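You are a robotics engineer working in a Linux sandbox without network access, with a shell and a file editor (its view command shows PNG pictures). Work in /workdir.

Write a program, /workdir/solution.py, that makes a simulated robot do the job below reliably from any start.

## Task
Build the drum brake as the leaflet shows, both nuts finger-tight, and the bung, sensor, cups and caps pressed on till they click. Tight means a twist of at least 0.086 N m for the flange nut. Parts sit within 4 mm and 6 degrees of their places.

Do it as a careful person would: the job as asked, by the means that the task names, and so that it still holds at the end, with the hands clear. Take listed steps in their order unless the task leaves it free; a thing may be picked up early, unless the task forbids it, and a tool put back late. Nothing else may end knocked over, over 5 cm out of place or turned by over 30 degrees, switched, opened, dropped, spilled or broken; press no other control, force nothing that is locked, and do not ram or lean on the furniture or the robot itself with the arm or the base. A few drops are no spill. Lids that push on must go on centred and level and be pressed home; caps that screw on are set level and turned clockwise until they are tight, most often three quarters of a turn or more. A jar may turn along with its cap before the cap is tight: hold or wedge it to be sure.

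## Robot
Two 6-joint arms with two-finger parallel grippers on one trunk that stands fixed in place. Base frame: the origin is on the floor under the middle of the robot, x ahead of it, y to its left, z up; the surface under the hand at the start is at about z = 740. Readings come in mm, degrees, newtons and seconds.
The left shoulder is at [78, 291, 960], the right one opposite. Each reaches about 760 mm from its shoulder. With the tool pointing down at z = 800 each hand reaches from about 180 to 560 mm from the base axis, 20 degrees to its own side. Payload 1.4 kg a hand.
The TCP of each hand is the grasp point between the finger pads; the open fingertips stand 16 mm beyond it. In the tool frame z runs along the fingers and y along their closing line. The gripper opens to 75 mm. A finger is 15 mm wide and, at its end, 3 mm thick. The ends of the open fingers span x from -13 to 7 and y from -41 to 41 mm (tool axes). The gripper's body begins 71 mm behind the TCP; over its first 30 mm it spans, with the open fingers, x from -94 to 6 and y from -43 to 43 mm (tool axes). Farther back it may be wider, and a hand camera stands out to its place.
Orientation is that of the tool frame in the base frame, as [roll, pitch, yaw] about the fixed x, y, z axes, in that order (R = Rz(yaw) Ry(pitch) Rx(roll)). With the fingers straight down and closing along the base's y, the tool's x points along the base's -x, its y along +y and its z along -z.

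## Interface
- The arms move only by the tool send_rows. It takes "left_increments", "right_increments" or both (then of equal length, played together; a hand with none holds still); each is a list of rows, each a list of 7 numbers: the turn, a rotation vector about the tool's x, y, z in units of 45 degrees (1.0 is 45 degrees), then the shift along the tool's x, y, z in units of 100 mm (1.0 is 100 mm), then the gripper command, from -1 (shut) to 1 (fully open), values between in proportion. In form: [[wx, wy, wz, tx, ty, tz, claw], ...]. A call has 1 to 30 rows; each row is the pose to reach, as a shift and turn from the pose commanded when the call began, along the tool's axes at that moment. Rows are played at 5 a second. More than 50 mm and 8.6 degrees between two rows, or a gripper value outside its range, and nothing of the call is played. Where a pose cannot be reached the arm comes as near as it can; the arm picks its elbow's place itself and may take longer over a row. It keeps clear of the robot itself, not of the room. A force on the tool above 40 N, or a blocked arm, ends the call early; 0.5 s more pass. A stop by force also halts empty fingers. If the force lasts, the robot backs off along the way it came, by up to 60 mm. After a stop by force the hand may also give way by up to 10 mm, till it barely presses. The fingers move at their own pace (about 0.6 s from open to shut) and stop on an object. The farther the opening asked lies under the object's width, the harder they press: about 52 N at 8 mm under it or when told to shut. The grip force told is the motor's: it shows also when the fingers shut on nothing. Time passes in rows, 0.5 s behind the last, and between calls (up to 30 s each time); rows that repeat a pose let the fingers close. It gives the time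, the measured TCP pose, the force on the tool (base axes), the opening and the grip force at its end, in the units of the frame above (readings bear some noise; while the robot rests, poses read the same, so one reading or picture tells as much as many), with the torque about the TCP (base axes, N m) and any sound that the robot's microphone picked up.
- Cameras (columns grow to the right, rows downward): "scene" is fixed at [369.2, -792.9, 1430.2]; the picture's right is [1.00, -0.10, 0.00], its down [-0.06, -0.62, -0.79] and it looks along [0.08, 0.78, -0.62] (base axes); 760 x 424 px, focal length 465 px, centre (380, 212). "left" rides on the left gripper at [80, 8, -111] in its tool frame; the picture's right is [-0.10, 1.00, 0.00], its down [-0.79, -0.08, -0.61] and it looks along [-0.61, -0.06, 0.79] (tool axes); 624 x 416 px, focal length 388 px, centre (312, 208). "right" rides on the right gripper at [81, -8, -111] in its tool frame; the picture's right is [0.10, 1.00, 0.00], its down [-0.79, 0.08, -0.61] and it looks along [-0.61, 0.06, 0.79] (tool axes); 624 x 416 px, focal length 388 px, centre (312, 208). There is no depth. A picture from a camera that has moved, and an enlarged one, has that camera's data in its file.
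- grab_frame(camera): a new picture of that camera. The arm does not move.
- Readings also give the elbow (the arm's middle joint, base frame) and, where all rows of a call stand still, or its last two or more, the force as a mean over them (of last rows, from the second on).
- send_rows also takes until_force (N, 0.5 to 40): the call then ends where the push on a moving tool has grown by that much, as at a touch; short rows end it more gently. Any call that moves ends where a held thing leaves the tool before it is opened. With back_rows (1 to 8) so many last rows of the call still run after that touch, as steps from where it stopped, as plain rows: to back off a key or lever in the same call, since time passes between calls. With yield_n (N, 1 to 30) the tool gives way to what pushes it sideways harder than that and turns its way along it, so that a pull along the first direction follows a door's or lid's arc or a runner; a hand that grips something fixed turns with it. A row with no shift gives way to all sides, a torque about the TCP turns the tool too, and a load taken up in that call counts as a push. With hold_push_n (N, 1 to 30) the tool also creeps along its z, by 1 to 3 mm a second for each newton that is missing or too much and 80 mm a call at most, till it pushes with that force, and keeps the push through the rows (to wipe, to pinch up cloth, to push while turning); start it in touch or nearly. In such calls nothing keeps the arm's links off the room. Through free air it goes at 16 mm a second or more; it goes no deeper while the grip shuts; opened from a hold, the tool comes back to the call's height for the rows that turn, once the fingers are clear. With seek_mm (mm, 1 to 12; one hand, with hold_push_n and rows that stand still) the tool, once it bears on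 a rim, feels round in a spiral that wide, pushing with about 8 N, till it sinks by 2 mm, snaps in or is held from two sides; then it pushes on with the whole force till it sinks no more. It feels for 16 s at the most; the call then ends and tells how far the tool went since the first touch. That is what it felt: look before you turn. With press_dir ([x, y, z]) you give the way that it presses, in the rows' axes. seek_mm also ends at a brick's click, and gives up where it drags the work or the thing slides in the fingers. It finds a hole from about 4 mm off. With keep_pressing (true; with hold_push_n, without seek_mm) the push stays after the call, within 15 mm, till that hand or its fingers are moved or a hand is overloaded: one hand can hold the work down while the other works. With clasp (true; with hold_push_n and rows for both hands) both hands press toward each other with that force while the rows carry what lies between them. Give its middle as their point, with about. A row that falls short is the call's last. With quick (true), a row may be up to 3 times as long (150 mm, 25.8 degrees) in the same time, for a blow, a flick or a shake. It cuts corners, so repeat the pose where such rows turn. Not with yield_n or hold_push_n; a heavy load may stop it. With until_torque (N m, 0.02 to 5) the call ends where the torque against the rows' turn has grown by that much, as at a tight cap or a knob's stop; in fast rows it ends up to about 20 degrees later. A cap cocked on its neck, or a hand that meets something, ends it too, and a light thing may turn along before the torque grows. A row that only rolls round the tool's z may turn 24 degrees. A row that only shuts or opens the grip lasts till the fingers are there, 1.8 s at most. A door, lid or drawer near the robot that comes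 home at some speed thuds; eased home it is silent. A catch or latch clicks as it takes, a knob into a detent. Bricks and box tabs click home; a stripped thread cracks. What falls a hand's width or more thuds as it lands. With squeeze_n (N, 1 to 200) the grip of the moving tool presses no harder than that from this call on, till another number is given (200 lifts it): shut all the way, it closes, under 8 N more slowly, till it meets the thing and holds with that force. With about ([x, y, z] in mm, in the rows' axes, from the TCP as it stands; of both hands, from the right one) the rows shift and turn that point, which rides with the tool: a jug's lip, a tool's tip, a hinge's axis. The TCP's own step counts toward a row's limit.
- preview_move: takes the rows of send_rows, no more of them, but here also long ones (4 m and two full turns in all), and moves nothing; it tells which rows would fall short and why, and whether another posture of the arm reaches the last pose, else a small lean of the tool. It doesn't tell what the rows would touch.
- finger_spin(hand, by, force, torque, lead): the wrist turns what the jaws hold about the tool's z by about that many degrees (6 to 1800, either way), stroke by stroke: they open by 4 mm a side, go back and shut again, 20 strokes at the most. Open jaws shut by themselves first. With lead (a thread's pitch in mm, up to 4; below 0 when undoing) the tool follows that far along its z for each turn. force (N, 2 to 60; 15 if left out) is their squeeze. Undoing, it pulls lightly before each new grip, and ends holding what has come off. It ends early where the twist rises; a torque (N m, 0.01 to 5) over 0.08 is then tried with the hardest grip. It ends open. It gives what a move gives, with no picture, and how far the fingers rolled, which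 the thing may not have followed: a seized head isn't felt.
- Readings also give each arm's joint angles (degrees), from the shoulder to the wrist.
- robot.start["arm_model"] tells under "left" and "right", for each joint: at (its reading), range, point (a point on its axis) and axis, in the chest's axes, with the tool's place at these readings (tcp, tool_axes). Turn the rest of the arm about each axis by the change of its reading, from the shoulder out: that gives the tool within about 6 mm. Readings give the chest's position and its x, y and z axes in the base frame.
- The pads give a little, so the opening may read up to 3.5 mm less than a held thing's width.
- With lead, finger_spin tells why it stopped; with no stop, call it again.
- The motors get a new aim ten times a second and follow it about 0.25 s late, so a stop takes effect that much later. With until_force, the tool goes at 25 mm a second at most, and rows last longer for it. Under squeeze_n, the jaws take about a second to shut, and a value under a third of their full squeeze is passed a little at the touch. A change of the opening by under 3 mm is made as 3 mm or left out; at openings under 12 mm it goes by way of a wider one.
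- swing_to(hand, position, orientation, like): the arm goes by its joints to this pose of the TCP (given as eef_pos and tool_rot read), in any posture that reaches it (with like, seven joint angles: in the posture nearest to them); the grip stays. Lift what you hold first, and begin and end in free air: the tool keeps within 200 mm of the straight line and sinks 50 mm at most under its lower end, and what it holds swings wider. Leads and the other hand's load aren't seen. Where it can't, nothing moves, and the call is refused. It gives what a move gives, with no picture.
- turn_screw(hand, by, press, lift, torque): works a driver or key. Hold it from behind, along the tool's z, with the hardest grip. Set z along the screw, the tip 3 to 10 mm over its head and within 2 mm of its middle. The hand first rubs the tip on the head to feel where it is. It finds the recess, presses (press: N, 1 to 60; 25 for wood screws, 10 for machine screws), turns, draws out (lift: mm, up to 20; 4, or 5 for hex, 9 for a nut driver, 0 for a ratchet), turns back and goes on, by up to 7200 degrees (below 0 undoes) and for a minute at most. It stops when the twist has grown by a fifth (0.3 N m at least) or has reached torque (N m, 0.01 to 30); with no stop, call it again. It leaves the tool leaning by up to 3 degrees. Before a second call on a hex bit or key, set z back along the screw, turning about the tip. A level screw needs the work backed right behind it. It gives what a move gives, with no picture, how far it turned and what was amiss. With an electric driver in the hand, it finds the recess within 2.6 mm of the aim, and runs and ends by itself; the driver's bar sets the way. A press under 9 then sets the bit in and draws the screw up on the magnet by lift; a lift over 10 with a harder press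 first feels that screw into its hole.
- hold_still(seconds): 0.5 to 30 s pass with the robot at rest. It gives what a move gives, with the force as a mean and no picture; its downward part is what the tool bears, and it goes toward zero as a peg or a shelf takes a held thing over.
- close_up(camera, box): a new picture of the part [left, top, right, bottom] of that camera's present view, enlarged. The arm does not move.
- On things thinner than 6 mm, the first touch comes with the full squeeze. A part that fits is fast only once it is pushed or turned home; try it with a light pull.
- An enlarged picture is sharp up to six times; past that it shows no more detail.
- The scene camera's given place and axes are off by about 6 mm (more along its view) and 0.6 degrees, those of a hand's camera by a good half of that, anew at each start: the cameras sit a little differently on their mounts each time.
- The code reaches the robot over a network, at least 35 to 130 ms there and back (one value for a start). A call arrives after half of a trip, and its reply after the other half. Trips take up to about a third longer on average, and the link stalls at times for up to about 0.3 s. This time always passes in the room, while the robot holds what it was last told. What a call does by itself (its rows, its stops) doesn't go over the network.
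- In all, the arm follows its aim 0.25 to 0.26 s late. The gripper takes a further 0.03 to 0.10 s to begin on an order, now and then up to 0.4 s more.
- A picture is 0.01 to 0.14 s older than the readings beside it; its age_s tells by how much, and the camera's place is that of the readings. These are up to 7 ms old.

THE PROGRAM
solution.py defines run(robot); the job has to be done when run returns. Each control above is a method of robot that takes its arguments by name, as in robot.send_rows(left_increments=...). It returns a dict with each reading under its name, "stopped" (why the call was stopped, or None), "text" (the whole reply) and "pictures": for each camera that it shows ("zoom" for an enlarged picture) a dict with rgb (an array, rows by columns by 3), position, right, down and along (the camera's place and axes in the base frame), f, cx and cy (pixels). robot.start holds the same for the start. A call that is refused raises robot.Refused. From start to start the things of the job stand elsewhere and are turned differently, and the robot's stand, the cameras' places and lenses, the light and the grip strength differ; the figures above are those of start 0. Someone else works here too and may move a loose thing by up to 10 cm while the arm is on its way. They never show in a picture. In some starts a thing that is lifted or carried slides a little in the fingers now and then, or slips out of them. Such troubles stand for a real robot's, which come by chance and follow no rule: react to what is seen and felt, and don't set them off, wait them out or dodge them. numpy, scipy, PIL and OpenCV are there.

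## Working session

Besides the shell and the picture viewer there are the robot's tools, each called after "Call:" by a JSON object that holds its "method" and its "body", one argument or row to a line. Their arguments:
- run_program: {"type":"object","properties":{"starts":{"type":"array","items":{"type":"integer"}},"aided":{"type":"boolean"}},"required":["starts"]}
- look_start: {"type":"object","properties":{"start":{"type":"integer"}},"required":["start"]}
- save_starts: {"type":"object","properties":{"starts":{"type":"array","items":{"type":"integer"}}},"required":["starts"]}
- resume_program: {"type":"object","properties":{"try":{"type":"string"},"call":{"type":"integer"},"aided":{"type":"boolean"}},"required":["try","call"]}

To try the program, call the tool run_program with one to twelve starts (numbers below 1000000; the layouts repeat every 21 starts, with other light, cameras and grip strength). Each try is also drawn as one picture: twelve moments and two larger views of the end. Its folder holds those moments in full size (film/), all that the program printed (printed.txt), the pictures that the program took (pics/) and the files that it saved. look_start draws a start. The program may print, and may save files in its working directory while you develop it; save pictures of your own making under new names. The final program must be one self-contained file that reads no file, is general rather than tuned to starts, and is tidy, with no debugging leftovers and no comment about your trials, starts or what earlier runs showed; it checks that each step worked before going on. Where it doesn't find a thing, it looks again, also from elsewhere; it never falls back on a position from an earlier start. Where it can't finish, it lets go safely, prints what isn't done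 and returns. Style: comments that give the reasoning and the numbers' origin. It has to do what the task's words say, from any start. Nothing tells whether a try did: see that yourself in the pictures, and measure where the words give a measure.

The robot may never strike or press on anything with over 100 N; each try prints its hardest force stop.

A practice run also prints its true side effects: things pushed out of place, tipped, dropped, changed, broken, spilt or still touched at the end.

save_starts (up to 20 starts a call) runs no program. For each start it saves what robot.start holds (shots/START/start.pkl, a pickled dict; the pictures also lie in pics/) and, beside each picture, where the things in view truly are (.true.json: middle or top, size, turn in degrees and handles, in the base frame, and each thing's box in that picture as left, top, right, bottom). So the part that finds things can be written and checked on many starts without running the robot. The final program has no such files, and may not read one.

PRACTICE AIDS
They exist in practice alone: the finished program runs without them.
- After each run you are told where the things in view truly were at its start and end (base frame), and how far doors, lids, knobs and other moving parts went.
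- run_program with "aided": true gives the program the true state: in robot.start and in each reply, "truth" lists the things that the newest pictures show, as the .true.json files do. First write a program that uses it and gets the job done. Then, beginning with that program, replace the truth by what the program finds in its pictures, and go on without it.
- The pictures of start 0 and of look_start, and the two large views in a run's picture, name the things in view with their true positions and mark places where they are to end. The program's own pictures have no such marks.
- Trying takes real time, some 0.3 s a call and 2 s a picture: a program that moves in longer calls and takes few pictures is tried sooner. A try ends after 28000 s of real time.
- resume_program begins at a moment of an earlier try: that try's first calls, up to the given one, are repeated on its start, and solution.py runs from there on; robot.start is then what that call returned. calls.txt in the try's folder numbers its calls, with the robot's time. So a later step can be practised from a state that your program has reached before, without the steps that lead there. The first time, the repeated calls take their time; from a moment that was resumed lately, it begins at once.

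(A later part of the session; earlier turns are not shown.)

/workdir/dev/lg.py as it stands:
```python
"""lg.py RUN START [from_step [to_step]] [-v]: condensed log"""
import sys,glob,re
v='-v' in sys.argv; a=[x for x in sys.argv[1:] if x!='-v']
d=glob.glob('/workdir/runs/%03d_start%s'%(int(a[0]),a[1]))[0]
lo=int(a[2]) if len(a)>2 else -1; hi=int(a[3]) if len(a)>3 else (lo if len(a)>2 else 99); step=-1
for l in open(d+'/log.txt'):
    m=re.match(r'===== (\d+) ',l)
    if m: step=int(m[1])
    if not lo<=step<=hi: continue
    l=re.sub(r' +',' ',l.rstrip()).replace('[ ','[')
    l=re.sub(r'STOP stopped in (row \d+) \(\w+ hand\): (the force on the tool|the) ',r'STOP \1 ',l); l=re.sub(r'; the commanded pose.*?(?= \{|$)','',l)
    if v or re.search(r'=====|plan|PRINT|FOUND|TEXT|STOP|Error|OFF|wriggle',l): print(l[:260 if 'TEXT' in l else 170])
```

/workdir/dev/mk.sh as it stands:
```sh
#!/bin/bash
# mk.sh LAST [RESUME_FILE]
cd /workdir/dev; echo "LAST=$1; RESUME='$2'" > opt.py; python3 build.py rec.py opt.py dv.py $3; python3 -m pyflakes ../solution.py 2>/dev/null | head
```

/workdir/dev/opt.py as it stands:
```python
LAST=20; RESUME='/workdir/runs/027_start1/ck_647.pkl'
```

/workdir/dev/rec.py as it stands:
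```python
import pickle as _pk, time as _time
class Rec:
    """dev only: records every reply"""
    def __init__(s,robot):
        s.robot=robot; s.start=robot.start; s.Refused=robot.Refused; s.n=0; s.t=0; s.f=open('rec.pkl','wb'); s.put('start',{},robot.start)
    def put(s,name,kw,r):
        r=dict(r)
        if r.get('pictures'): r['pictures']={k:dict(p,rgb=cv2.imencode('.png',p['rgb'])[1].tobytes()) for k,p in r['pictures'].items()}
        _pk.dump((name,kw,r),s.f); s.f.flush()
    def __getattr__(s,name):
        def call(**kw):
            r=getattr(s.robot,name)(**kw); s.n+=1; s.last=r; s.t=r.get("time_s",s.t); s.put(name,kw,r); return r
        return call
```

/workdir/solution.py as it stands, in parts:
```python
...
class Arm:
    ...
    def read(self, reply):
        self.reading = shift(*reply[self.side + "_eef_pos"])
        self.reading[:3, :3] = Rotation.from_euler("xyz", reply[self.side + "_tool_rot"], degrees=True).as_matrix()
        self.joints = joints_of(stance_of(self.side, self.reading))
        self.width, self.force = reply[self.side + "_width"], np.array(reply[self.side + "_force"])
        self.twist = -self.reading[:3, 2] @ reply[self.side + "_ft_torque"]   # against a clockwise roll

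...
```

```bash
cd /workdir/dev; cat src/30_vision*; python3 lg.py 29 1 19 -v | cut -c1-220
```

```text
# ---------------------------------------------------------------- seeing a shape in a picture

class Picture:
    """One picture, for things given in its camera's frame. White is the table's colour as this camera shows it."""

    def __init__(self, data, white):
        self.rgb, self.white = np.asarray(data["rgb"]), white
        self.focal, self.centre = data["f"], np.array([data["cx"], data["cy"]]) - 0.5
        self.size = np.array(self.rgb.shape[1::-1])
        self.layers = {}

    def project(self, points):
        return points[..., :2] / np.maximum(points[..., 2:], 1.0) * self.focal + self.centre

    def rays(self, pixels):
        return np.insert((np.asarray(pixels, float) - self.centre) / self.focal, 2, 1.0, -1)

    def holds(self, pixels, margin=0):
        return ((pixels > margin) & (pixels < self.size - 1 - margin)).all(-1)

    def layer(self, key, make):
        if key not in self.layers:
            self.layers[key] = make()
        return self.layers[key]

    def smooth(self, blur):
        return self.layer(("smooth", blur), lambda: cv2.GaussianBlur(self.rgb.astype(np.float32), (0, 0), blur))

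    def slopes(self, blur):
        """The colours' relative change across the blur's width, to the right and downwards."""
        return self.layer(("slopes", blur), lambda: [
            cv2.Sobel(np.log(self.smooth(blur) + 25), -1, *way, scale=blur / 4) for way in ((1, 0), (0, 1))])

    def likeness(self, paint):
        """How much each pixel looks like a paint, from 0 to 1. Shadows change the brightness far more than the hue."""
        def make():
            wanted = np.log(np.add(COLOURS[paint], 8) / np.add(COLOURS["table"], 8))
            miss = self.layer("log", lambda: np.log((self.smooth(0.7) + 8) / (self.white + 8))) - wanted
            bright = miss.mean(2)
            hue = norm(miss - bright[..., None]) / TOLERANCES.get(paint, 0.025 + 0.27 * norm(wanted - wanted.mean()))
            return np.exp(-0.5 * (hue ** 2 + (bright / (2 if paint == "metal" else 0.45)) ** 2)).astype(np.float32)
        return self.layer(paint, make)

    def covered(self, shape):
        """The pixels that a shape covers."""
        mask = np.zeros(self.rgb.shape[:2], np.uint8)
        for triangle in np.clip(self.project(shape.triangles), -9000, 9000).round().astype(np.int32):
            cv2.fillConvexPoly(mask, triangle, 1)
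        return mask


def sample(layer, pixels):
    """A layer's values at rows of pixels."""
    return cv2.remap(layer, pixels.astype(np.float32), None, cv2.INTER_LINEAR, borderMode=cv2.BORDER_REPLICATE)


def first_hit(picture, solid, pixels, ground):
    """Depth and paint of the nearest face behind each pixel; the ground's paint where there is none."""
    tri = solid.triangles
    keep = ((np.cross(tri[:, 1] - tri[:, 0], tri[:, 2] - tri[:, 0]) * tri[:, 0]).sum(1) < -1e-6) & (tri[..., 2].min(1) > 5)
    tri, paints = tri[keep], solid.paints[keep]
    corner = picture.project(tri)
    low, high = corner.min(1), corner.max(1)
    # Pair each triangle with the pixels in its range of columns, then weed the pairs out.
    order = np.argsort(pixels[:, 0])
    first, last = (np.searchsorted(pixels[order, 0], side[:, 0]) for side in (low, high))
    face = np.repeat(np.arange(len(tri)), last - first)
    point = order[np.arange(len(face)) + np.repeat(last - np.cumsum(last - first), last - first)]
    keep = (pixels[point, 1] >= low[face, 1]) & (pixels[point, 1] <= high[face, 1])
    face, point = face[keep], point[keep]
    away = corner[face] - pixels[point, None]
    b, c = np.roll(away, -1, 1), np.roll(away, -2, 1)
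    share = b[..., 0] * c[..., 1] - b[..., 1] * c[..., 0]
    share /= share.sum(1, keepdims=True) - 1e-12
    keep = (share > -1e-6).all(1)
    face, point = face[keep], point[keep]
    found = 1 / (share[keep] / tri[face, :, 2]).sum(1)
    order = np.argsort(-found)
    depth, paint = np.full(len(pixels), 1e6), np.full(len(pixels), PAINTS.index(ground))
    depth[point[order]], paint[point[order]] = found[order], paints[face[order]]
    return depth, paint


class Edges:
    """Points along the edges of a shape that a picture should show, with the colour step expected across each."""

    def __init__(self, picture, shape, pose, others=None, most=500, ground="table"):
        seen = shape.at(pose)
        facing = (seen.normals * seen.lines[:, :1]).sum(-1)
        ends = picture.project(seen.lines)
        length = norm(ends[:, 1] - ends[:, 0])
        length *= (facing[:, 0] * facing[:, 1] <= 0) & (seen.lines[..., 2].min(1) > 20) & picture.holds(ends, -100).any(1)
        total = np.cumsum(length)
        self.gap = max(2.0, total[-1] / most)
        marks = np.arange(self.gap / 2, total[-1], self.gap)
        line = np.searchsorted(total, marks)
        along = seen.lines[line, 1] - seen.lines[line, 0]
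        points = seen.lines[line, 1] - ((total[line] - marks) / length[line])[:, None] * along
        pixels = picture.project(points)
        normals = unit(ends[line, 1] - ends[line, 0])[:, ::-1] * (1, -1)
        depth, paint = (a.reshape(3, -1) for a in first_hit(
            picture, seen if others is None else seen + others,
            np.concatenate([pixels - 1.2 * normals, pixels + 1.2 * normals, pixels]), ground))
        keep = picture.holds(pixels, 3) & (depth[2] > points[:, 2] - 0.4)
        if shape.paints[0] != PAINTS.index("finger"):
            keep &= (paint[:2] != PAINTS.index("finger")).all(0)
        self.picture, self.pixels, self.normals = picture, pixels[keep], normals[keep]
        self.points, self.tangents = apply(inv(pose), points[keep]), unit(along[keep]) @ pose[:3, :3]
        self.paints = paint[:2, keep].T
        # The colours that tell are its own and the ground's.
        own = np.isin(self.paints, shape.paints) & (np.abs(depth[:2] - points[:, 2]) < 4).T[keep]
        self.telling = own | (self.paints == PAINTS.index(ground))
        colours = np.log(PALETTE[self.paints] + 20)
        step = colours[:, 1] - colours[:, 0]
        self.steps = unit(step) * ((norm(step) > 0.6) & (self.paints != PAINTS.index("metal")).all(1))[:, None]

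    def __len__(self):
        return len(self.points)

    def search(self, reach, blur):
        """The best few edge crossings within reach of each point: their offsets (pixels) and strengths (0 to 1)."""
        strides = np.arange(-int(reach / blur) - 2, int(reach / blur) + 3) * blur
        grid = self.pixels[:, None] + strides[:, None] * self.normals[:, None]
        along = self.normals[:, None, ::-1] * (1.5 * blur, -1.5 * blur)
        colour = sum(sample(self.picture.smooth(blur), grid + k * along) for k in (-1, 0, 1)) / 3
        slope = (colour[:, 2:] - colour[:, :-2]) / (colour[:, 1:-1] + 25)
        score = np.where(self.steps.any(1)[:, None], (slope * self.steps[:, None]).sum(-1), norm(slope))
        before, here, after = score[:, :-2], score[:, 1:-1], score[:, 2:]
        offset = strides[2:-2] + blur * np.clip((before - after) / (2 * (before - 2 * here + after) - 1e-9), -0.5, 0.5)
        # Grain gives slopes of about 0.02, the weakest true edges 0.05, most of them 0.2 and more.
        strength = np.where((here > before) & (here >= after) & (here > 0.02), here ** 2 / (here ** 2 + 0.1 ** 2), 0)
        best = np.argsort(-strength, 1)[:, :5]
        self.offset, self.strength = (np.take_along_axis(a, best, 1) for a in (offset, strength))

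    def slope(self, pose):
        """How the points move across their edges, in pixels, with a twist of the pose."""
        points = apply(pose, self.points)
        pull = np.c_[self.normals, -(self.normals * points[:, :2]).sum(1) / points[:, 2]] * self.picture.focal / points[:, 2:]
        pull = pull @ pose[:3, :3]
        return np.c_[pull, np.cross(self.points, pull) * np.pi / 180]

    def match(self, pose, sigma):
        """How far each point lies from its likely crossing at this pose, and how sure that is."""
        moved = ((self.picture.project(apply(pose, self.points)) - self.pixels) * self.normals).sum(1)
        miss = self.offset - moved[:, None]
        weight = self.strength * np.exp(-0.5 * (miss / sigma) ** 2)
        total = weight.sum(1)
        return (weight * miss).sum(1) / (total + 1e-9), total / (total + 0.15)

    def agreement(self, picture, poses, blur, count, hidden=None):
        """For each of many poses, how well so many of the points meet the edges and colours that they should."""
        chosen = np.linspace(0, len(self), min(count, len(self)), endpoint=False).astype(int)
        turned = poses[:, :3, :3].transpose(0, 2, 1).astype(np.float32)
        points = self.points[chosen].astype(np.float32) @ turned + poses[:, None, :3, 3].astype(np.float32)
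        pixels = picture.project(points)
        ways = unit(picture.project(points + self.tangents[chosen].astype(np.float32) @ turned) - pixels)
        right, down = (sample(layer, pixels) for layer in picture.slopes(blur))
        across, along = right * ways[..., 1:] - down * ways[..., :1], right * ways[..., :1] + down * ways[..., 1:]
        steps = self.steps[chosen]
        score = np.where(steps.any(1), (across * steps).sum(-1), norm(across)) - 0.7 * norm(along)
        score = np.maximum(score / (np.abs(score) + 0.12), -0.2)
        for side, sign in enumerate((-2.0, 2.0)):
            paints, telling = self.paints[chosen, side], self.telling[chosen, side]
            for paint in set(paints[telling]):
                some = telling & (paints == paint)
                beside = pixels[:, some] + ways[:, some, ::-1] * (sign, -sign)
                score[:, some] += 0.5 * (sample(picture.likeness(PAINTS[paint]), beside) - 0.5)
        seen = picture.holds(pixels, 2)
        if hidden is not None:
            seen &= sample(hidden, pixels) == 0
        return (score * seen).sum(1) / np.maximum(seen.sum(1), 0.8 * len(chosen))


@dataclass
class Fit:
    pose: np.ndarray
    information: np.ndarray   # about a twist of the pose, from this picture alone
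    quality: float            # the share of the edges that were found
    length: float             # of the edges in view, in pixels


# Fixed draws from a normal distribution, to try out the poses that an estimate leaves open.
DRAWS = np.random.default_rng(0).standard_normal((1500, 6))


def fit_shape(picture, shape, pose, cov, others=None, ground="table"):
    """Fits a shape's edges to a picture, starting from a pose with a covariance. None if it is out of sight."""
    prior, stiffness = pose, np.linalg.inv(cov)
    edges = Edges(picture, shape, pose, others, ground=ground)
    if len(edges) < 12:
        return None
    slope = edges.slope(pose)
    doubt = np.sqrt((slope @ cov * slope).sum(1).mean())
    # Where neighbouring edges could be mistaken for each other, first try many poses, in ever finer rounds.
    best, root, scale = np.zeros((1, 6)), np.linalg.cholesky(cov), 1.4
    while doubt * scale > 2:
        tries = best[np.arange(len(DRAWS)) % len(best)] + scale * DRAWS
        blur = float(np.clip(np.round(doubt * scale / 6), 1, 4))
        score = edges.agreement(picture, prior @ from_twists(tries @ root.T), blur, 70) - 0.004 * (tries ** 2).sum(1)
        best, scale = tries[np.argsort(-score)[:6]], scale / 3
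        pose = prior @ from_twist(root @ best[0])
    for reach in (5, 3):
        if reach == 3 or pose is not prior:
            edges = Edges(picture, shape, pose, others, ground=ground)
        if len(edges) < 12:
            return None
        edges.search(1.5 * reach, 1.0)
        for sigma in np.geomspace(reach / 2, 0.9, 5):
            (miss, weight), slope = edges.match(pose, sigma), edges.slope(pose)
            # Points that lie closer than 16 pixels share their errors.
            weight = weight * min(edges.gap / 16, 1) / sigma ** 2
            information = slope.T @ (slope * weight[:, None])
            pose = pose @ from_twist(np.linalg.solve(
                information + stiffness, slope.T @ (weight * miss) - stiffness @ to_twist(inv(prior) @ pose)))
    return Fit(pose, information, edges.match(pose, 1.0)[1].mean(), len(edges) * edges.gap)


@lru_cache(maxsize=None)
def outline_from(kind, way, ground):
    """A kind's edges as they show from a direction in its own frame."""
    along = -unit(np.array(way, float))
    right = unit(np.cross(along, (0.6, 0.8, 0.01)))
    pose = shift(z=400)
    pose[:3, :3] = right, np.cross(along, right), along
    blank = Picture(dict(rgb=np.zeros((416, 624, 3), np.uint8), f=600.0, cx=312, cy=208), None)
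    return Edges(blank, kind.shape, pose, None, 200, ground)


def propose(picture, camera, kind, rest, ground, wanted, hidden, most):
    """The likeliest poses of a part that rests like so on some level, over the wanted pixels."""
    spot = apply(rest, kind.spot or (0, 0, kind.shape.corners[:, 2].mean()))
    size = norm((apply(rest, kind.shape.corners) - spot)[:, :2]).max()
    pixel = (camera[2, 3] - spot[2]) / picture.focal
    # The steps shift its edges by no more than the blur's width.
    blur = 3 if kind is DISH else 2 if size > 20 else 1
    stride = blur + 1
    period = 360 if lean(rest) % 180 > 1 else 360 / kind.symmetry if kind.symmetry else 1
    yaws = np.linspace(0, period, int(np.ceil(np.radians(period) * size / pixel / (2 * stride))), endpoint=False)
    # Only the places where its colour shows best are tried.
    colour = picture.likeness(kind.paint) * (1 - picture.likeness("table")) * (hidden == 0)
    colour = cv2.blur(colour, (int(14 / pixel) | 1,) * 2) * wanted
    if kind.paint == "metal":   # next to no colour at all, so the open table around it has to tell
        around = cv2.blur(np.maximum(picture.likeness("table"), hidden * 0.6), (int(50 / pixel) | 1,) * 2)
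        colour *= around > 0.35
    colour = colour[::stride, ::stride]
    pixels = np.argwhere(colour > 0.03)[np.argsort(-colour[colour > 0.03])][:120000 // len(yaws), ::-1] * stride
    rays = picture.rays(pixels) @ camera[:3, :3].T
    places = camera[:3, 3] + rays * (spot[2] - camera[2, 3]) / rays[:, 2:]
    if not len(places):
        return []
    turned = np.array([turn(z=yaw) @ shift(*-spot[:2]) @ rest for yaw in yaws])
    place, yaw = np.divmod(np.arange(len(places) * len(yaws)), len(yaws))
    # A few points weed out most poses; the rest get more.
    for count, share in ((10, 0.05), (60, 1.0)):
        poses = turned[yaw]
        poses[:, :2, 3] += places[place, :2]
        ways = np.round(2.5 * unit(((camera[:3, 3] - poses[:, :3, 3])[:, None] @ poses[:, :3, :3])[:, 0])).astype(int)
        keys, score = ways @ (100, 10, 1), np.zeros(len(poses))
        for key in np.unique(keys):
            group = np.flatnonzero(keys == key)
            edges = outline_from(kind, tuple(ways[group[0]]), ground)
            for some in np.array_split(group, len(group) * count // 50000 + 1):
                score[some] = edges.agreement(picture, inv(camera) @ poses[some], blur, count, hidden)
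        best = np.argsort(-score)[:int(len(score) * share) + 300]
        place, yaw, poses, score = place[best], yaw[best], poses[best], score[best]
    found = []
    while len(score) and len(found) < most and score[0] > 0.15:
        found.append(poses[0])
        apart = norm(places[place, :2] - places[place[0], :2]) > min(size, 15)
        place, poses, score = place[apart], poses[apart], score[apart]
    return found
===== 19 pivot cap
plan pivot cap [467.8 -211.1 740.0] -0 0 right cost 7.7 lean 0 w14 in 0 out 0 (array([-0.0, -0.0, 2.4]), array([-0.0, -0.0, -0.0])) (34, 34) RELAY [360.0 0.0]
784 travel l by [-288.4 273.9 69.7] miss [-0.7 0.3 4.1] 2.4 f[1.9 0.5 0.8] w21.6
785 travel r by [176.9 166.2 -121.0] miss [0.9 -1.9 2.2] 0.8 f[1.1 0.6 -0.2] w33.8
 see pivot cap q0.66 moved [-4.0 -4.2 -0.8 -0.1 0.2 0.7]
787 glide r by [-4.7 -2.0 -37.0] miss [-0.1 0.2 0.6] 0.4 f[1.2 -0.3 0.3] w33.8
 see pivot cap q0.73
789 glide r by [0.6 -0.2 -13.9] miss [0.6 0.0 -0.3] 0.2 f[1.6 0.4 0.0] w33.8 {'until_force': 9.0}
790 send r [467.7 -214.4 760.2] r2 tw-0.04 f[-2.3 -0.3 0.0] w13.0
791 glide r by [0.0 0.0 40.0] miss [-0.4 -0.1 -3.5] 0.2 f[0.0 0.3 -1.7] w13.0
 see pivot cap q0.72
793 travel r by [-105.7 215.8 -16.2] miss [1.7 0.2 1.5] 0.4 f[-0.4 -0.2 1.4] w13.0
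 see backing pl q0.54 moved [1.2 -0.4 1.8 0.2 -0.2 -0.4]
 see pivot cap q0.75
 OFF [-220.2 17.6 -31.7 0.1 -0.3 -0.5]
795 glide r by [-0.9 0.4 -14.2] miss [-0.4 -1.4 -0.7] 0.6 f[-1.8 -1.9 0.8] w13.0
796 glide r by [0.4 1.4 -15.3] miss [-0.7 -1.0 11.8] 0.0 f[2.0 2.4 1.4] w13.0 STOP row 4 changed by as much as was asked {'until_force': 6}
797 send r [360.6 -0.0 761.0] r-2 tw0.04 f[1.5 2.2 0.1] w33.8
798 glide r by [0.0 0.0 45.0] miss [0.3 0.8 -1.0] 0.2 f[2.4 2.3 -0.7] w33.8
 see pivot cap q0.71 moved [-0.7 0.7 0.0 0.0 0.1 0.4]
plan pivot cap [358.7 -0.6 740.0] 1 0 left cost 6.2 lean 32 w14 in 0 out 0 (array([32.0, 0.5, 0.8]), array([31.9, 1.0, 2.0])) (34, 22)
800 travel r by [-71.0 -375.7 125.1] miss [-2.2 0.4 -3.7] 0.5 f[-1.3 0.6 -0.5] w33.8
801 travel l by [57.1 -363.9 -128.6] miss [6.1 7.9 -7.0] 2.5 f[-0.1 -0.4 1.5] w33.8
 see pivot cap q0.74
803 glide l by [2.5 -16.4 -23.5] miss [0.1 3.0 -1.0] 0.7 f[-0.8 1.9 1.8] w33.8
 see pivot cap q0.70 moved [-0.8 -1.3 0.0 -0.2 -0.0 -0.4]
805 glide l by [-0.7 -3.3 0.8] miss [1.9 -2.0 0.2] 0.7 f[-0.5 0.9 1.8] w33.8
806 glide l by [-2.1 1.2 -13.0] miss [0.0 0.5 0.8] 0.1 f[0.7 0.0 1.1] w33.8 {'until_force': 9.0}
807 glide l by [-0.0 -0.4 -1.1] miss [-0.7 0.5 -0.2] 0.1 f[-0.2 -0.4 0.2] w33.8
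808 send l [353.8 3.3 760.5] r-1 tw-0.00 f[-0.2 0.8 0.5] w13.0
809 glide l by [0.0 0.0 40.0] miss [1.5 -1.7 -2.6] 0.1 f[0.8 -0.1 -0.5] w13.0
 see pivot cap q0.78
811 travel l by [220.7 -12.5 36.8] miss [6.9 8.2 -8.6] 1.7 f[-4.0 2.7 0.1] w13.0
 see backing pl q0.54 moved [-1.6 -1.9 -0.9 -0.1 0.2 -0.3]
 see trailing s q0.76 moved [-0.8 -0.6 0.1 -0.2 0.3 0.2]
 see pivot cap q0.79
 OFF [9.6 11.0 15.8 1.9 -0.6 -0.2]
813 glide l by [-9.4 -11.1 -4.5] miss [1.5 6.7 -3.2] 1.8 f[5.3 -0.7 -0.5] w13.0
 see backing pl q0.00
 see trailing s q0.75 moved [-1.6 -0.4 0.0 0.1 0.1 -0.1]
 see pivot cap q0.67
 OFF [2.9 8.0 8.2 3.2 -0.6 -0.3]
815 wriggle l by [-2.5 -6.8 -5.9] miss [0.4 2.7 2.1] 1.0 f[2.9 1.7 5.4] w13.0
 see backing pl q0.00
 see trailing s q0.67 moved [-0.1 -1.8 -1.3 -0.4 0.2 0.2]
 see pivot cap q0.66
 OFF [0.6 4.5 6.0 1.2 -0.6 0.2]
817 glide l by [-0.6 -4.5 15.3] miss [-2.8 -8.2 -1.4] 1.9 f[-4.6 2.8 0.7] w13.0
818 glide l by [3.0 8.9 -8.6] miss [-2.0 -2.1 -1.3] 1.1 f[1.9 -2.4 1.1] w13.0
 see backing pl q0.00
 see trailing s q0.76 moved [-0.3 1.1 0.4 0.3 -0.1 -0.4]
 see pivot cap q0.72
 OFF [-2.2 -2.8 9.5 -1.3 1.0 -0.3]
820 wriggle l by [2.1 2.9 -7.2] miss [-0.2 -0.0 1.1] 0.3 f[2.9 -1.5 2.2] w13.0
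 see backing pl q0.00
 see trailing s q0.75
 see pivot cap q0.62
 OFF [-0.0 -0.2 3.2 -1.6 0.9 -0.2]
822 send l [576.7 -10.4 812.0] r1 tw0.01 f[-3.8 1.4 6.7] w13.0
823 send l [576.0 -9.9 809.2] r1 tw-0.01 f[-2.1 1.2 13.8] w13.0 TEXT heard: snap
824 send l [576.0 -10.0 811.4] r1 tw-0.02 f[-3.9 2.1 2.5] w13.0
 see backing pl q0.00
 see trailing s q0.78 moved [-0.6 1.1 -1.6 0.3 0.1 -0.1]
 see pivot cap q0.55
 OFF [0.0 -0.3 1.8 -1.9 0.8 -0.2]
826 send l [575.7 -10.0 811.6] r1 tw0.01 f[1.7 -1.6 -0.1] w22.0
827 glide l by [0.0 0.0 45.0] miss [2.9 -0.7 0.5] 0.4 f[-5.8 3.8 -0.9] w22.0
 see backing pl q0.71 moved [-0.2 0.8 -0.4 0.1 0.1 0.0]
 see pivot cap q0.68 moved [1.1 -0.7 0.8 0.4 -1.3 -0.1]
 OFF [0.8 -0.7 0.9 -1.5 -0.5 -0.3]
===== True [array([1.3, -0.6, 0.9, -1.5, -0.5, -0.3])]
#### ckpt call 828 step 20 t 1549.1 cpu 43
```

```bash
cd /workdir/dev; ./mk.sh 20; cat opt.py; python3 -c "import ast;ast.parse(open('../solution.py').read())"; cat lg.py
```

```text
1828 lines
LAST=20; RESUME=''
"""lg.py RUN START [from_step [to_step]] [-v]: condensed log"""
import sys,glob,re
v='-v' in sys.argv; a=[x for x in sys.argv[1:] if x!='-v']
d=glob.glob('/workdir/runs/%03d_start%s'%(int(a[0]),a[1]))[0]
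lo=int(a[2]) if len(a)>2 else -1; hi=int(a[3]) if len(a)>3 else (lo if len(a)>2 else 99); step=-1
for l in open(d+'/log.txt'):
    m=re.match(r'===== (\d+) ',l)
    if m: step=int(m[1])
    if not lo<=step<=hi: continue
    l=re.sub(r' +',' ',l.rstrip()).replace('[ ','[')
    l=re.sub(r'STOP stopped in (row \d+) \(\w+ hand\): (the force on the tool|the) ',r'STOP \1 ',l); l=re.sub(r'; the commanded pose.*?(?= \{|$)','',l)
    if v or re.search(r'=====|plan|PRINT|FOUND|TEXT|STOP|Error|OFF|wriggle',l): print(l[:260 if 'TEXT' in l else 170])
```

Call:
{"method": "run_program", "body": {
  "starts": [0,2,3,4,5,6,7,8,9,10,11,12]
}}

```text
start 0: the program ran to its end; ended at 1618 s after 917 calls; force stops 0; side effects: none; picture: runs/030_start0/film.png
truly, at the start (base frame, mm): wheel cylinder middle [451.0, 302.0, 757.0], turned -94.0 degrees; anchor block middle [400.0, 244.0, 749.0], turned -72.0 degrees; anchor cover plate middle [550.0, 367.0, 754.0], turned -84.0 degrees; leading brake shoe middle [563.0, 177.0, 756.0], turned -100.0 degrees; green hold-down spring middle [507.0, -227.0, 747.0], turned -55.0 degrees; trailing brake shoe middle [519.0, -86.0, 756.0], turned -95.0 degrees; green hold-down spring middle [577.0, -246.0, 747.0], turned -95.0 degrees; handbrake lever middle [698.0, 383.0, 760.0], turned 6.0 degrees; adjuster pawl middle [664.0, 382.0, 760.0], turned 6.0 degrees; adjuster strut middle [602.0, 373.0, 757.0], turned -84.0 degrees; red return spring middle [637.0, -271.0, 746.0], turned -89.0 degrees; blue return spring middle [574.0, -323.0, 746.0], turned -124.0 degrees; spring cup middle [412.0, -256.0, 744.0], turned -56.0 degrees; teal pivot cap middle [354.0, -161.0, 745.0], turned -127.0 degrees; flange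 nut middle [423.0, 93.0, 746.0], turned -60.0 degrees; spring cup middle [425.0, -362.0, 744.0], turned -115.0 degrees
truly, at the end (base frame, mm): wheel cylinder middle [607.0, 40.0, 785.0], turned -89.0 degrees; leading brake shoe middle [532.0, 103.0, 784.0], turned -90.0 degrees; trailing brake shoe middle [533.0, -23.0, 784.0], turned -90.0 degrees; green hold-down spring middle [535.0, -42.0, 793.0], turned -6.0 degrees; handbrake lever middle [540.0, -12.0, 793.0], turned -90.0 degrees; adjuster pawl middle [567.0, 87.0, 793.0], turned -90.0 degrees; adjuster strut middle [565.0, 41.0, 793.0], turned -90.0 degrees; red return spring middle [584.0, 40.0, 795.0], turned 90.0 degrees; blue return spring middle [478.0, 40.0, 792.0], turned -90.0 degrees; spring cup middle [535.0, -39.0, 805.0], turned -163.0 degrees; teal pivot cap middle [584.0, -20.0, 797.0], turned -98.0 degrees; spring cup middle [535.0, 119.0, 805.0], turned 110.0 degrees; wheel speed sensor middle [508.0, 69.0, 787.0], turned -110.0 degrees; yellow inspection bung middle [511.0, 18.0, 777.0], turned -128.0 degrees; leaflet middle [798.0, -80.0, 873.0], turned -84.0 degrees; ribbed parts rest middle [632.0, 376.0, 746.0], turned -84.0 degrees
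flange nut: it has slipped out of the fingers

start 2: the simulator could not run this start; take another

start 3: the simulator could not run this start; take another

start 4: the program ran to its end; ended at 255 s after 104 calls; force stops 0; side effects: none; picture: runs/030_start4/film.png
truly, at the start (base frame, mm): wheel cylinder middle [387.0, 199.0, 757.0], turned -107.0 degrees; anchor block middle [419.0, 331.0, 749.0], turned -88.0 degrees; anchor cover plate middle [515.0, 376.0, 754.0], turned -62.0 degrees; leading brake shoe middle [628.0, 167.0, 756.0], turned -114.0 degrees; green hold-down spring middle [491.0, -264.0, 747.0], turned -97.0 degrees; trailing brake shoe middle [593.0, -117.0, 756.0], turned -76.0 degrees; green hold-down spring middle [391.0, -294.0, 747.0], turned -107.0 degrees; handbrake lever middle [645.0, 448.0, 760.0], turned 28.0 degrees; adjuster pawl middle [615.0, 433.0, 760.0], turned 28.0 degrees; adjuster strut middle [560.0, 401.0, 757.0], turned -62.0 degrees; red return spring middle [602.0, -263.0, 746.0], turned -92.0 degrees; blue return spring middle [662.0, -248.0, 746.0], turned -117.0 degrees; spring cup middle [562.0, -314.0, 744.0], turned -80.0 degrees; teal pivot cap middle [428.0, -132.0, 745.0], turned -96.0 degrees; flange nut middle [396.0, 39.0, 746.0], turned -98.0 degrees; spring cup middle [428.0, -201.0, 744.0], turned -82.0 degrees
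truly, at the end (base frame, mm): wheel cylinder middle [387.0, 199.0, 757.0], turned -107.0 degrees; anchor block middle [419.0, 331.0, 749.0], turned -88.0 degrees; anchor cover plate middle [515.0, 376.0, 754.0], turned -62.0 degrees; leading brake shoe middle [628.0, 167.0, 756.0], turned -114.0 degrees; green hold-down spring middle [491.0, -264.0, 747.0], turned -97.0 degrees; trailing brake shoe middle [593.0, -117.0, 756.0], turned -76.0 degrees; green hold-down spring middle [391.0, -294.0, 747.0], turned -107.0 degrees; handbrake lever middle [645.0, 448.0, 760.0], turned 28.0 degrees; adjuster pawl middle [615.0, 433.0, 760.0], turned 28.0 degrees; adjuster strut middle [560.0, 401.0, 757.0], turned -62.0 degrees; red return spring middle [602.0, -263.0, 746.0], turned -92.0 degrees; blue return spring middle [662.0, -248.0, 746.0], turned -117.0 degrees; spring cup middle [562.0, -314.0, 744.0], turned -80.0 degrees; teal pivot cap middle [428.0, -132.0, 745.0], turned -96.0 degrees; spring cup middle [428.0, -201.0, 744.0], turned -82.0 degrees; teal pivot cap middle [337.0, -183.0, 745.0], turned -83.0 degrees
failed 1 bung

start 5: the program ran to its end; ended at 1533 s after 869 calls; force stops 0; side effects: none; picture: runs/030_start5/film.png
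truly, at the start (base frame, mm): wheel cylinder middle [391.0, 205.0, 757.0], turned -111.0 degrees; anchor block middle [374.0, 301.0, 749.0], turned -60.0 degrees; anchor cover plate middle [476.0, 391.0, 754.0], turned -82.0 degrees; leading brake shoe middle [554.0, 253.0, 756.0], turned -93.0 degrees; green hold-down spring middle [638.0, -200.0, 747.0], turned -119.0 degrees; trailing brake shoe middle [499.0, -114.0, 756.0], turned -85.0 degrees; green hold-down spring middle [408.0, -307.0, 747.0], turned -101.0 degrees; handbrake lever middle [624.0, 412.0, 760.0], turned 8.0 degrees; adjuster pawl middle [590.0, 409.0, 760.0], turned 8.0 degrees; adjuster strut middle [528.0, 398.0, 757.0], turned -82.0 degrees; red return spring middle [723.0, -223.0, 746.0], turned -67.0 degrees; blue return spring middle [611.0, -303.0, 746.0], turned -63.0 degrees; spring cup middle [544.0, -241.0, 744.0], turned -66.0 degrees; teal pivot cap middle [361.0, -82.0, 745.0], turned -121.0 degrees; flange nut middle [459.0, 174.0, 746.0], turned -109.0 degrees; spring cup middle [365.0, -276.0, 744.0], turned -56.0 degrees
truly, at the end (base frame, mm): wheel cylinder middle [607.0, 40.0, 785.0], turned -90.0 degrees; anchor block middle [457.0, 40.0, 777.0], turned -90.0 degrees; anchor cover plate middle [457.0, 40.0, 788.0], turned -91.0 degrees; leading brake shoe middle [533.0, 102.0, 784.0], turned -89.0 degrees; green hold-down spring middle [536.0, -41.0, 793.0], turned -46.0 degrees; trailing brake shoe middle [533.0, -22.0, 784.0], turned -90.0 degrees; handbrake lever middle [540.0, -12.0, 793.0], turned -90.0 degrees; adjuster pawl middle [567.0, 87.0, 793.0], turned -90.0 degrees; adjuster strut middle [565.0, 39.0, 793.0], turned -90.0 degrees; red return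 spring middle [585.0, 39.0, 795.0], turned -90.0 degrees; blue return spring middle [480.0, 40.0, 792.0], turned -91.0 degrees; spring cup middle [535.0, -39.0, 805.0], turned 10.0 degrees; teal pivot cap middle [584.0, 100.0, 797.0], turned -47.0 degrees; flange nut middle [457.0, 55.0, 795.0], turned -116.0 degrees; spring cup middle [535.0, 119.0, 805.0], turned -41.0 degrees; teal pivot cap middle [584.0, -20.0, 797.0], turned -78.0 degrees

start 6: the program did not end by itself; ended at 63 s after 25 calls; force stops 0; side effects: none; picture: runs/030_start6/film.png
truly, at the start (base frame, mm): wheel cylinder middle [344.0, 263.0, 757.0], turned -89.0 degrees; anchor block middle [433.0, 227.0, 749.0], turned -75.0 degrees; anchor cover plate middle [428.0, 400.0, 754.0], turned -90.0 degrees; leading brake shoe middle [574.0, 260.0, 756.0], turned -95.0 degrees; green hold-down spring middle [520.0, -290.0, 747.0], turned -80.0 degrees; trailing brake shoe middle [499.0, -157.0, 756.0], turned -93.0 degrees; green hold-down spring middle [393.0, -350.0, 747.0], turned -116.0 degrees; handbrake lever middle [577.0, 402.0, 760.0], turned 0.0 degrees; adjuster pawl middle [543.0, 404.0, 760.0], turned 0.0 degrees; adjuster strut middle [480.0, 401.0, 757.0], turned -90.0 degrees; red return spring middle [697.0, -306.0, 746.0], turned -123.0 degrees; blue return spring middle [655.0, -175.0, 746.0], turned -82.0 degrees; spring cup middle [384.0, -259.0, 744.0], turned -111.0 degrees; teal pivot cap middle [337.0, -154.0, 745.0], turned -104.0 degrees; flange nut middle [323.0, 121.0, 746.0], turned -108.0 degrees; spring cup middle [443.0, -330.0, 744.0], turned -119.0 degrees
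truly, at the end (base frame, mm): leading brake shoe middle [574.0, 260.0, 756.0], turned -95.0 degrees; green hold-down spring middle [520.0, -290.0, 747.0], turned -80.0 degrees; trailing brake shoe middle [499.0, -157.0, 756.0], turned -93.0 degrees; green hold-down spring middle [393.0, -350.0, 747.0], turned -116.0 degrees; red return spring middle [697.0, -306.0, 746.0], turned -123.0 degrees; blue return spring middle [655.0, -175.0, 746.0], turned -82.0 degrees; spring cup middle [384.0, -259.0, 744.0], turned -111.0 degrees; teal pivot cap middle [337.0, -154.0, 745.0], turned -104.0 degrees; spring cup middle [443.0, -330.0, 744.0], turned -119.0 degrees; teal pivot cap middle [485.0, -88.0, 745.0], turned -112.0 degrees; flange nut middle [387.0, 94.0, 746.0], turned -90.0 degrees; wheel speed sensor middle [369.0, -91.0, 757.0], turned -120.0 degrees; yellow inspection bung middle [329.0, 420.0, 748.0], turned -113.0 degrees

start 7: the simulator could not run this start; take another

start 8: the simulator could not run this start; take another

start 9: the program ran to its end; ended at 1574 s after 904 calls; force stops 1, the hardest at 40 N; side effects: none; picture: runs/030_start9/film.png
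truly, at the start (base frame, mm): wheel cylinder middle [370.0, 208.0, 757.0], turned -100.0 degrees; anchor block middle [386.0, 353.0, 749.0], turned -104.0 degrees; anchor cover plate middle [539.0, 354.0, 754.0], turned -55.0 degrees; leading brake shoe middle [567.0, 195.0, 756.0], turned -80.0 degrees; green hold-down spring middle [440.0, -261.0, 747.0], turned -53.0 degrees; trailing brake shoe middle [557.0, -162.0, 756.0], turned -85.0 degrees; green hold-down spring middle [431.0, -198.0, 747.0], turned -86.0 degrees; handbrake lever middle [662.0, 439.0, 760.0], turned 35.0 degrees; adjuster pawl middle [633.0, 421.0, 760.0], turned 35.0 degrees; adjuster strut middle [582.0, 383.0, 757.0], turned -55.0 degrees; red return spring middle [615.0, -340.0, 746.0], turned -94.0 degrees; blue return spring middle [566.0, -282.0, 746.0], turned -96.0 degrees; spring cup middle [396.0, -247.0, 744.0], turned -115.0 degrees; teal pivot cap middle [430.0, -89.0, 745.0], turned -128.0 degrees; flange nut middle [422.0, 184.0, 746.0], turned -64.0 degrees; spring cup middle [444.0, -331.0, 744.0], turned -93.0 degrees
truly, at the end (base frame, mm): wheel cylinder middle [607.0, 40.0, 785.0], turned 90.0 degrees; anchor block middle [457.0, 40.0, 777.0], turned 90.0 degrees; anchor cover plate middle [457.0, 40.0, 788.0], turned -90.0 degrees; leading brake shoe middle [533.0, 103.0, 784.0], turned -91.0 degrees; trailing brake shoe middle [533.0, -23.0, 784.0], turned -90.0 degrees; green hold-down spring middle [535.0, 119.0, 793.0], turned -100.0 degrees; handbrake lever middle [540.0, -12.0, 793.0], turned -90.0 degrees; adjuster pawl middle [566.0, 87.0, 793.0], turned -91.0 degrees; adjuster strut middle [564.0, 41.0, 793.0], turned -89.0 degrees; red return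 spring middle [584.0, 40.0, 795.0], turned 90.0 degrees; blue return spring middle [479.0, 40.0, 792.0], turned -90.0 degrees; spring cup middle [535.0, -39.0, 805.0], turned 139.0 degrees; teal pivot cap middle [583.0, 99.0, 797.0], turned -71.0 degrees; flange nut middle [457.0, 25.0, 795.0], turned -114.0 degrees; spring cup middle [535.0, 119.0, 805.0], turned -77.0 degrees; teal pivot cap middle [584.0, -20.0, 797.0], turned -86.0 degrees
trailing shoe: it isn't where it was seen

start 10: the simulator could not run this start; take another

start 11: the simulator could not run this start; take another

start 12: the simulator could not run this start; take another
```

```bash
cd /workdir/runs; ls -d 030*; for s in 2 3 6 7; do echo "== $s"; ls 030_start$s 2>/dev/null | head -20 | tr '\n' ' '; tail -5 030_start$s/printed.txt 2>/dev/null; tail -3 030_start$s/log.txt 2>/dev/null | cut -c1-200; done; free -m; df -h /workdir | tail -1; dmesg 2>/dev/null | tail -5; cat /sys/fs/cgroup/memory.max /sys/fs/cgroup/memory.events /sys/fs/cgroup/memory.peak 2>/dev/null
```

```text
030_start0
030_start10
030_start11
030_start12
030_start2
030_start3
030_start4
030_start5
030_start6
030_start7
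030_start8
030_start9
== 2
log.txt o_0004.jpg o_0006.jpg o_0008.jpg o_0011.jpg o_0013.jpg o_0015.jpg o_0017.jpg pics printed.txt rec.pkl solution.py     see backing pl q0.78 moved [0.6 0.1 1.3 0.2 0.6 0.3]
16  travel r by [-110.0  -41.6   16.6] miss [ 2.7  2.8 -0.8] 0.3 f[2.5 2.6 0.3] w75.1
    see backing pl q0.74 moved [-2.4  1.4 -1.0  0.2  0.3  0.1]
== 3
log.txt o_0003.jpg o_0005.jpg o_0007.jpg o_0010.jpg o_0012.jpg o_0014.jpg o_0016.jpg o_0020.jpg o_0024.jpg pics printed.txt rec.pkl solution.py     see backing pl q0.58 moved [-7.6  1.2 -1.7  0.1  0.3  0.2]
23  travel r by [53.6 -9.4  0.9] miss [-1.1  1.2 -0.1] 0.1 f[1.5 1.2 0.1] w75.1
    see backing pl q0.64
== 6
calls.txt film film.png log.txt o_0003.jpg o_0005.jpg o_0007.jpg o_0010.jpg o_0012.jpg o_0014.jpg o_0016.jpg o_0020.jpg o_0024.jpg pics printed.txt rec.pkl solution.py     see backing pl q0.69 moved [-4.8  0.3 -1.5 -0.0  0.1  0.1]
23  travel r by [55.5 -7.5  2.6] miss [-2.3  0.7  2.5] 0.2 f[-1.4 -0.2  0.0] w75.1
    see backing pl q0.69
== 7
log.txt o_0003.jpg o_0005.jpg o_0007.jpg o_0010.jpg o_0012.jpg o_0014.jpg o_0016.jpg pics printed.txt rec.pkl solution.py     see backing pl q0.79 moved [-1.5  2.2  1.1  0.3 -0.1  0.2]
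15  travel r by [-113.6  -32.3   13.2] miss [ 0.0 -0.5 -2.2] 0.5 f[2.3 2.0 0.7] w75.0
    see backing pl q0.75 moved [-2.8 -0.4 -1.7 -0.1  0.3  0.1]
               total        used        free      shared  buff/cache   available
Mem:            3984         338        3385          13         486        3646
Swap:              0           0           0
/dev/vda        252G  6.0G   76G   8% /
```

```bash
cd /workdir/dev; python3 lg.py 30 4 -1 1 | cut -c1-200; for s in 0 5 9; do echo "=== start $s"; grep -E "^===== (True|False)|PRINT|RELAY" ../runs/030_start$s/log.txt | sed 's/array//; s/  */ /g' | cut -c1-110 | awk '/^plan/{print $1,$2,$3,"RELAY"; next}{print}' | tr '\n' ';' | sed 's/===== True//g'; echo; done
```

```text
FOUND pivot cap [435.5 -130.5 745.0] 0 0
FOUND spring cup [437.4 -194.1 744.5] 0 0
FOUND anchor block [409.4 332.2 749.0] 3 0
FOUND hold-down spring [406.3 -293.1 746.2] 0 0
FOUND flange nut [447.4 -70.7 745.9] 40 0
FOUND wheel cylinder [390.4 200.9 757.0] 164 0
FOUND hold-down spring [502.7 -257.8 746.2] 0 0
FOUND flange nut [396.8 37.0 745.9] 51 0
FOUND pivot cap [341.9 -179.8 745.0] -0 0
FOUND blue spring [668.3 -237.4 745.8] 155 0
FOUND spring cup [568.1 -306.3 744.5] 0 0
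FOUND leading shoe [624.7 174.6 756.5] -23 0
FOUND cover plate [516.2 383.2 754.5] 29 0
FOUND sensor [366.1 -77.2 757.0] 0 0
FOUND red spring [609.0 -251.8 745.8] -1 0
FOUND pawl [615.1 437.4 760.5] 118 0
FOUND trailing shoe [596.2 -104.8 756.5] 14 0
FOUND handbrake lever [641.0 454.3 760.5] 119 0
FOUND strut [553.9 400.6 762.5] 28 0
FOUND tray [566.6 415.5 746.5] 29 0
===== 0 sensor
plan sensor [366.1 -77.2 740.0] 0 0 left cost 0.2 lean 12 w19 in 0 out 0 (array([11.9, 1.2, 5.8]), array([12.0, -0.5, -2.2])) (39, 39)
 OFF [0.7 2.3 26.4 0.6 -0.2 0.0]
 OFF [-1.9 -1.1 16.8 0.5 -0.1 -0.2]
68 wriggle l by [1.8 1.1 -11.8] miss [0.3 0.5 -0.8] 0.2 f[1.5 -1.2 0.7] w17.6
 OFF [0.3 -0.3 4.6 0.4 -0.4 -0.2]
72 send l [505.6 76.4 794.9] r-6 tw0.04 f[-1.1 0.9 20.8] w17.6 TEXT heard: snap
 OFF [0.6 -0.3 -0.2 0.1 -0.5 -0.2]
 OFF [0.5 -0.3 0.1 -0.6 -1.2 -0.3]
===== True [array([0.5, -0.3, 0.1, -0.6, -1.2, -0.3])]
===== 1 bung
===== False []
PRINT 104 failed 1 bung
=== start 0
plan sensor [422.8 RELAY; [([ 0.6, -0.4, 0.1, -0.7, -1.1, -0.0])]; [([-0.0, 0.0, -0.3, -0.4, 0.0, -0.2])]; [([ 0.3, -0.1, 0.6, 0.1, 0.3, 0.5])]; [([ 3.2, -2.4, 6.4, -0.7, 7.7, 0.8])]; [([ 0.7, 0.2, 0.4, 0.1, 0.1, -0.1])]; [([0.5, 0.0, 0.6, 0.0, 0.0, 0.2])]; [([ 0.8, -0.1, 0.1, 0.5, -0.9, 0.5])];plan flange nut RELAY; [([ 0.4, 0.0, 0.9, -0.5, -0.5, -23.0])];plan flange nut RELAY;PRINT 350 flange nut: it has slipped out of the fingers; [([ 0.2, 0.3, 0.8, -0.1, -1.4, 153.4])];plan hold-down spring RELAY;plan hold-down spring RELAY;plan hold-down spring RELAY; [([-0.3, 0.6, -0.3, -5.0, -0.1, -0.5])]; [([-0.9, 1.3, -0.0, 4.1, 4.3, 2.2])];plan spring cup RELAY;plan spring cup RELAY;plan spring cup RELAY; [([-0.1, 0.8, -1.1, 0.2, 0.5, -0.1])]; [([ 0.1, -0.1, -0.2, -0.5, -0.1, 0.1])];plan pawl [670.2 RELAY; [([ 0.4, 0.4, 0.7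, -0.6, -0.1, 0.0])];plan handbrake lever RELAY; [([ 0.4, -0.6, 1.4, 1.1, 0.9, 0.2])]; [([ 2.1, 0.5, -0.4, -0.3, 0.2, 0.1])];plan red spring RELAY; [([ 1.3, -0.2, 0.6, 0.3, -1.3, -0.3])];plan blue spring RELAY; [([ 0.6, -0.2, 0.7, 0.6, 1.0, -0.1])]; [([ 0.9, -0.2, -0.0, -0.7, -1.2, -0.1])]; [([ 1.2, -0.2, 0.7, -2.4, -2.6, 1.7])];
=== start 5
 [([ 0.5, -0.3, 0.4, -0.9, -1.4, 0.0])]; [([ 0.3, -0.1, -0.2, -1.4, -1.4, 0.0])]; [([ 0.4, 0.4, 0.9, 0.1, -0.0, 0.6])]; [([-0.0, -0.2, -0.4, 0.4, 0.0, 0.1])]; [([ 0.8, -0.2, 0.6, -0.1, 0.0, 0.5])]; [([ 0.8, -0.2, 0.4, 0.2, 0.0, 0.3])]; [([ 0.5, 0.7, 0.7, -0.0, 0.4, -0.0])]; [([ 0.4, -0.2, 0.1, -1.2, -0.5, -26.7])]; [([ -0.2, 0.4, 0.8, -1.5, -0.6, 159.1])];plan hold-down spring RELAY;plan hold-down spring RELAY;plan hold-down spring RELAY; [([ 0.1, 1.2, -0.3, -2.4, 0.3, -0.4])]; [([ 1.3, -1.9, -1.8, -3.8, -1.0, -1.6])];plan spring cup RELAY;plan spring cup RELAY;plan spring cup RELAY; [([-0.2, -0.3, 0.3, 0.5, -0.0, 0.1])]; [([ 0.3, 1.1, -0.3, 1.2, -0.2, -0.3])]; [([ 0.8, 0.4, 0.9, -0.7, -0.1, 0.2])];plan handbrake lever RELAY; [([ 0.3, 0.1, 1.3, 1.3, -0.1, -0.1])]; [([ 2.0, -0.3, -0.8, 0.9, 0.3, 0.3])];plan red spring RELAY; [([ 1.5, -0.8, 0.6, 0.4, -1.4, 0.1])]; [([ 1.7, -0.6, 0.5, 0.4, 0.7, -0.6])]; [([ 2.2, 0.9, -0.2, -0.1, -0.2, -0.2])]; [([ 0.9, -0.5, -0.5, -0.7, -0.9, -0.3])];
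=== start 9
 [([ 0.6, -0.3, 0.1, -0.5, -1.2, -0.1])]; [([ 0.0, -0.0, 0.0, -1.9, -3.0, 0.9])]; [([ 0.2, -0.2, 0.5, 0.1, -0.2, 0.5])]; [([-0.0, -0.3, -0.6, 0.4, -1.0, -0.2])]; [([-0.1, 0.6, 0.5, 0.1, 0.2, -0.2])];PRINT 172 trailing shoe: it isn't where it was seen; [([ 0.7, -0.2, 0.5, 0.1, -0.1, 0.3])]; [([ 0.0, 0.3, -0.0, 0.0, -0.8, 0.3])]; [([ 0.3, -0.1, 0.9, -0.8, -0.3, 37.6])]; [([ 0.1, 0.5, 1.0, 0.7, -1.1, 95.0])];plan hold-down spring RELAY;plan hold-down spring RELAY;plan hold-down spring RELAY; [([-0.2, 0.4, -0.1, -4.9, 0.9, 0.5])]; [([ 0.6, -2.1, -0.5, 2.8, -0.7, -1.8])];plan spring cup RELAY;plan spring cup RELAY;plan spring cup RELAY; [([ 0.0, -0.5, 0.0, -0.1, -0.2, 0.9])]; [([-0.0, -0.3, -0.2, -0.2, -0.1, 0.6])];plan pawl [638.3 RELAY; [([-0.5, -0.4, 0.9, -0.6, -0.1, -0.7])];plan handbrake lever RELAY; [([ 0.6, -0.1, 0.9, 1.3, -0.3, 0.1])]; [([ 1.2, 1.1, -0.3, 0.1, 0.6, 0.8])];plan red spring RELAY; [([ 0.7, -0.2, 0.4, 0.3, -1.5, 0.2])]; [([ 0.7, -0.2, 0.4, 0.2, 0.2, 0.7])];plan pivot cap RELAY; [([ 1.2, -0.2, 0.0, 0.4, -0.6, 0.3])]; [([ 1.4, 0.4, 0.2, 0.8, -0.7, -0.2])];
```

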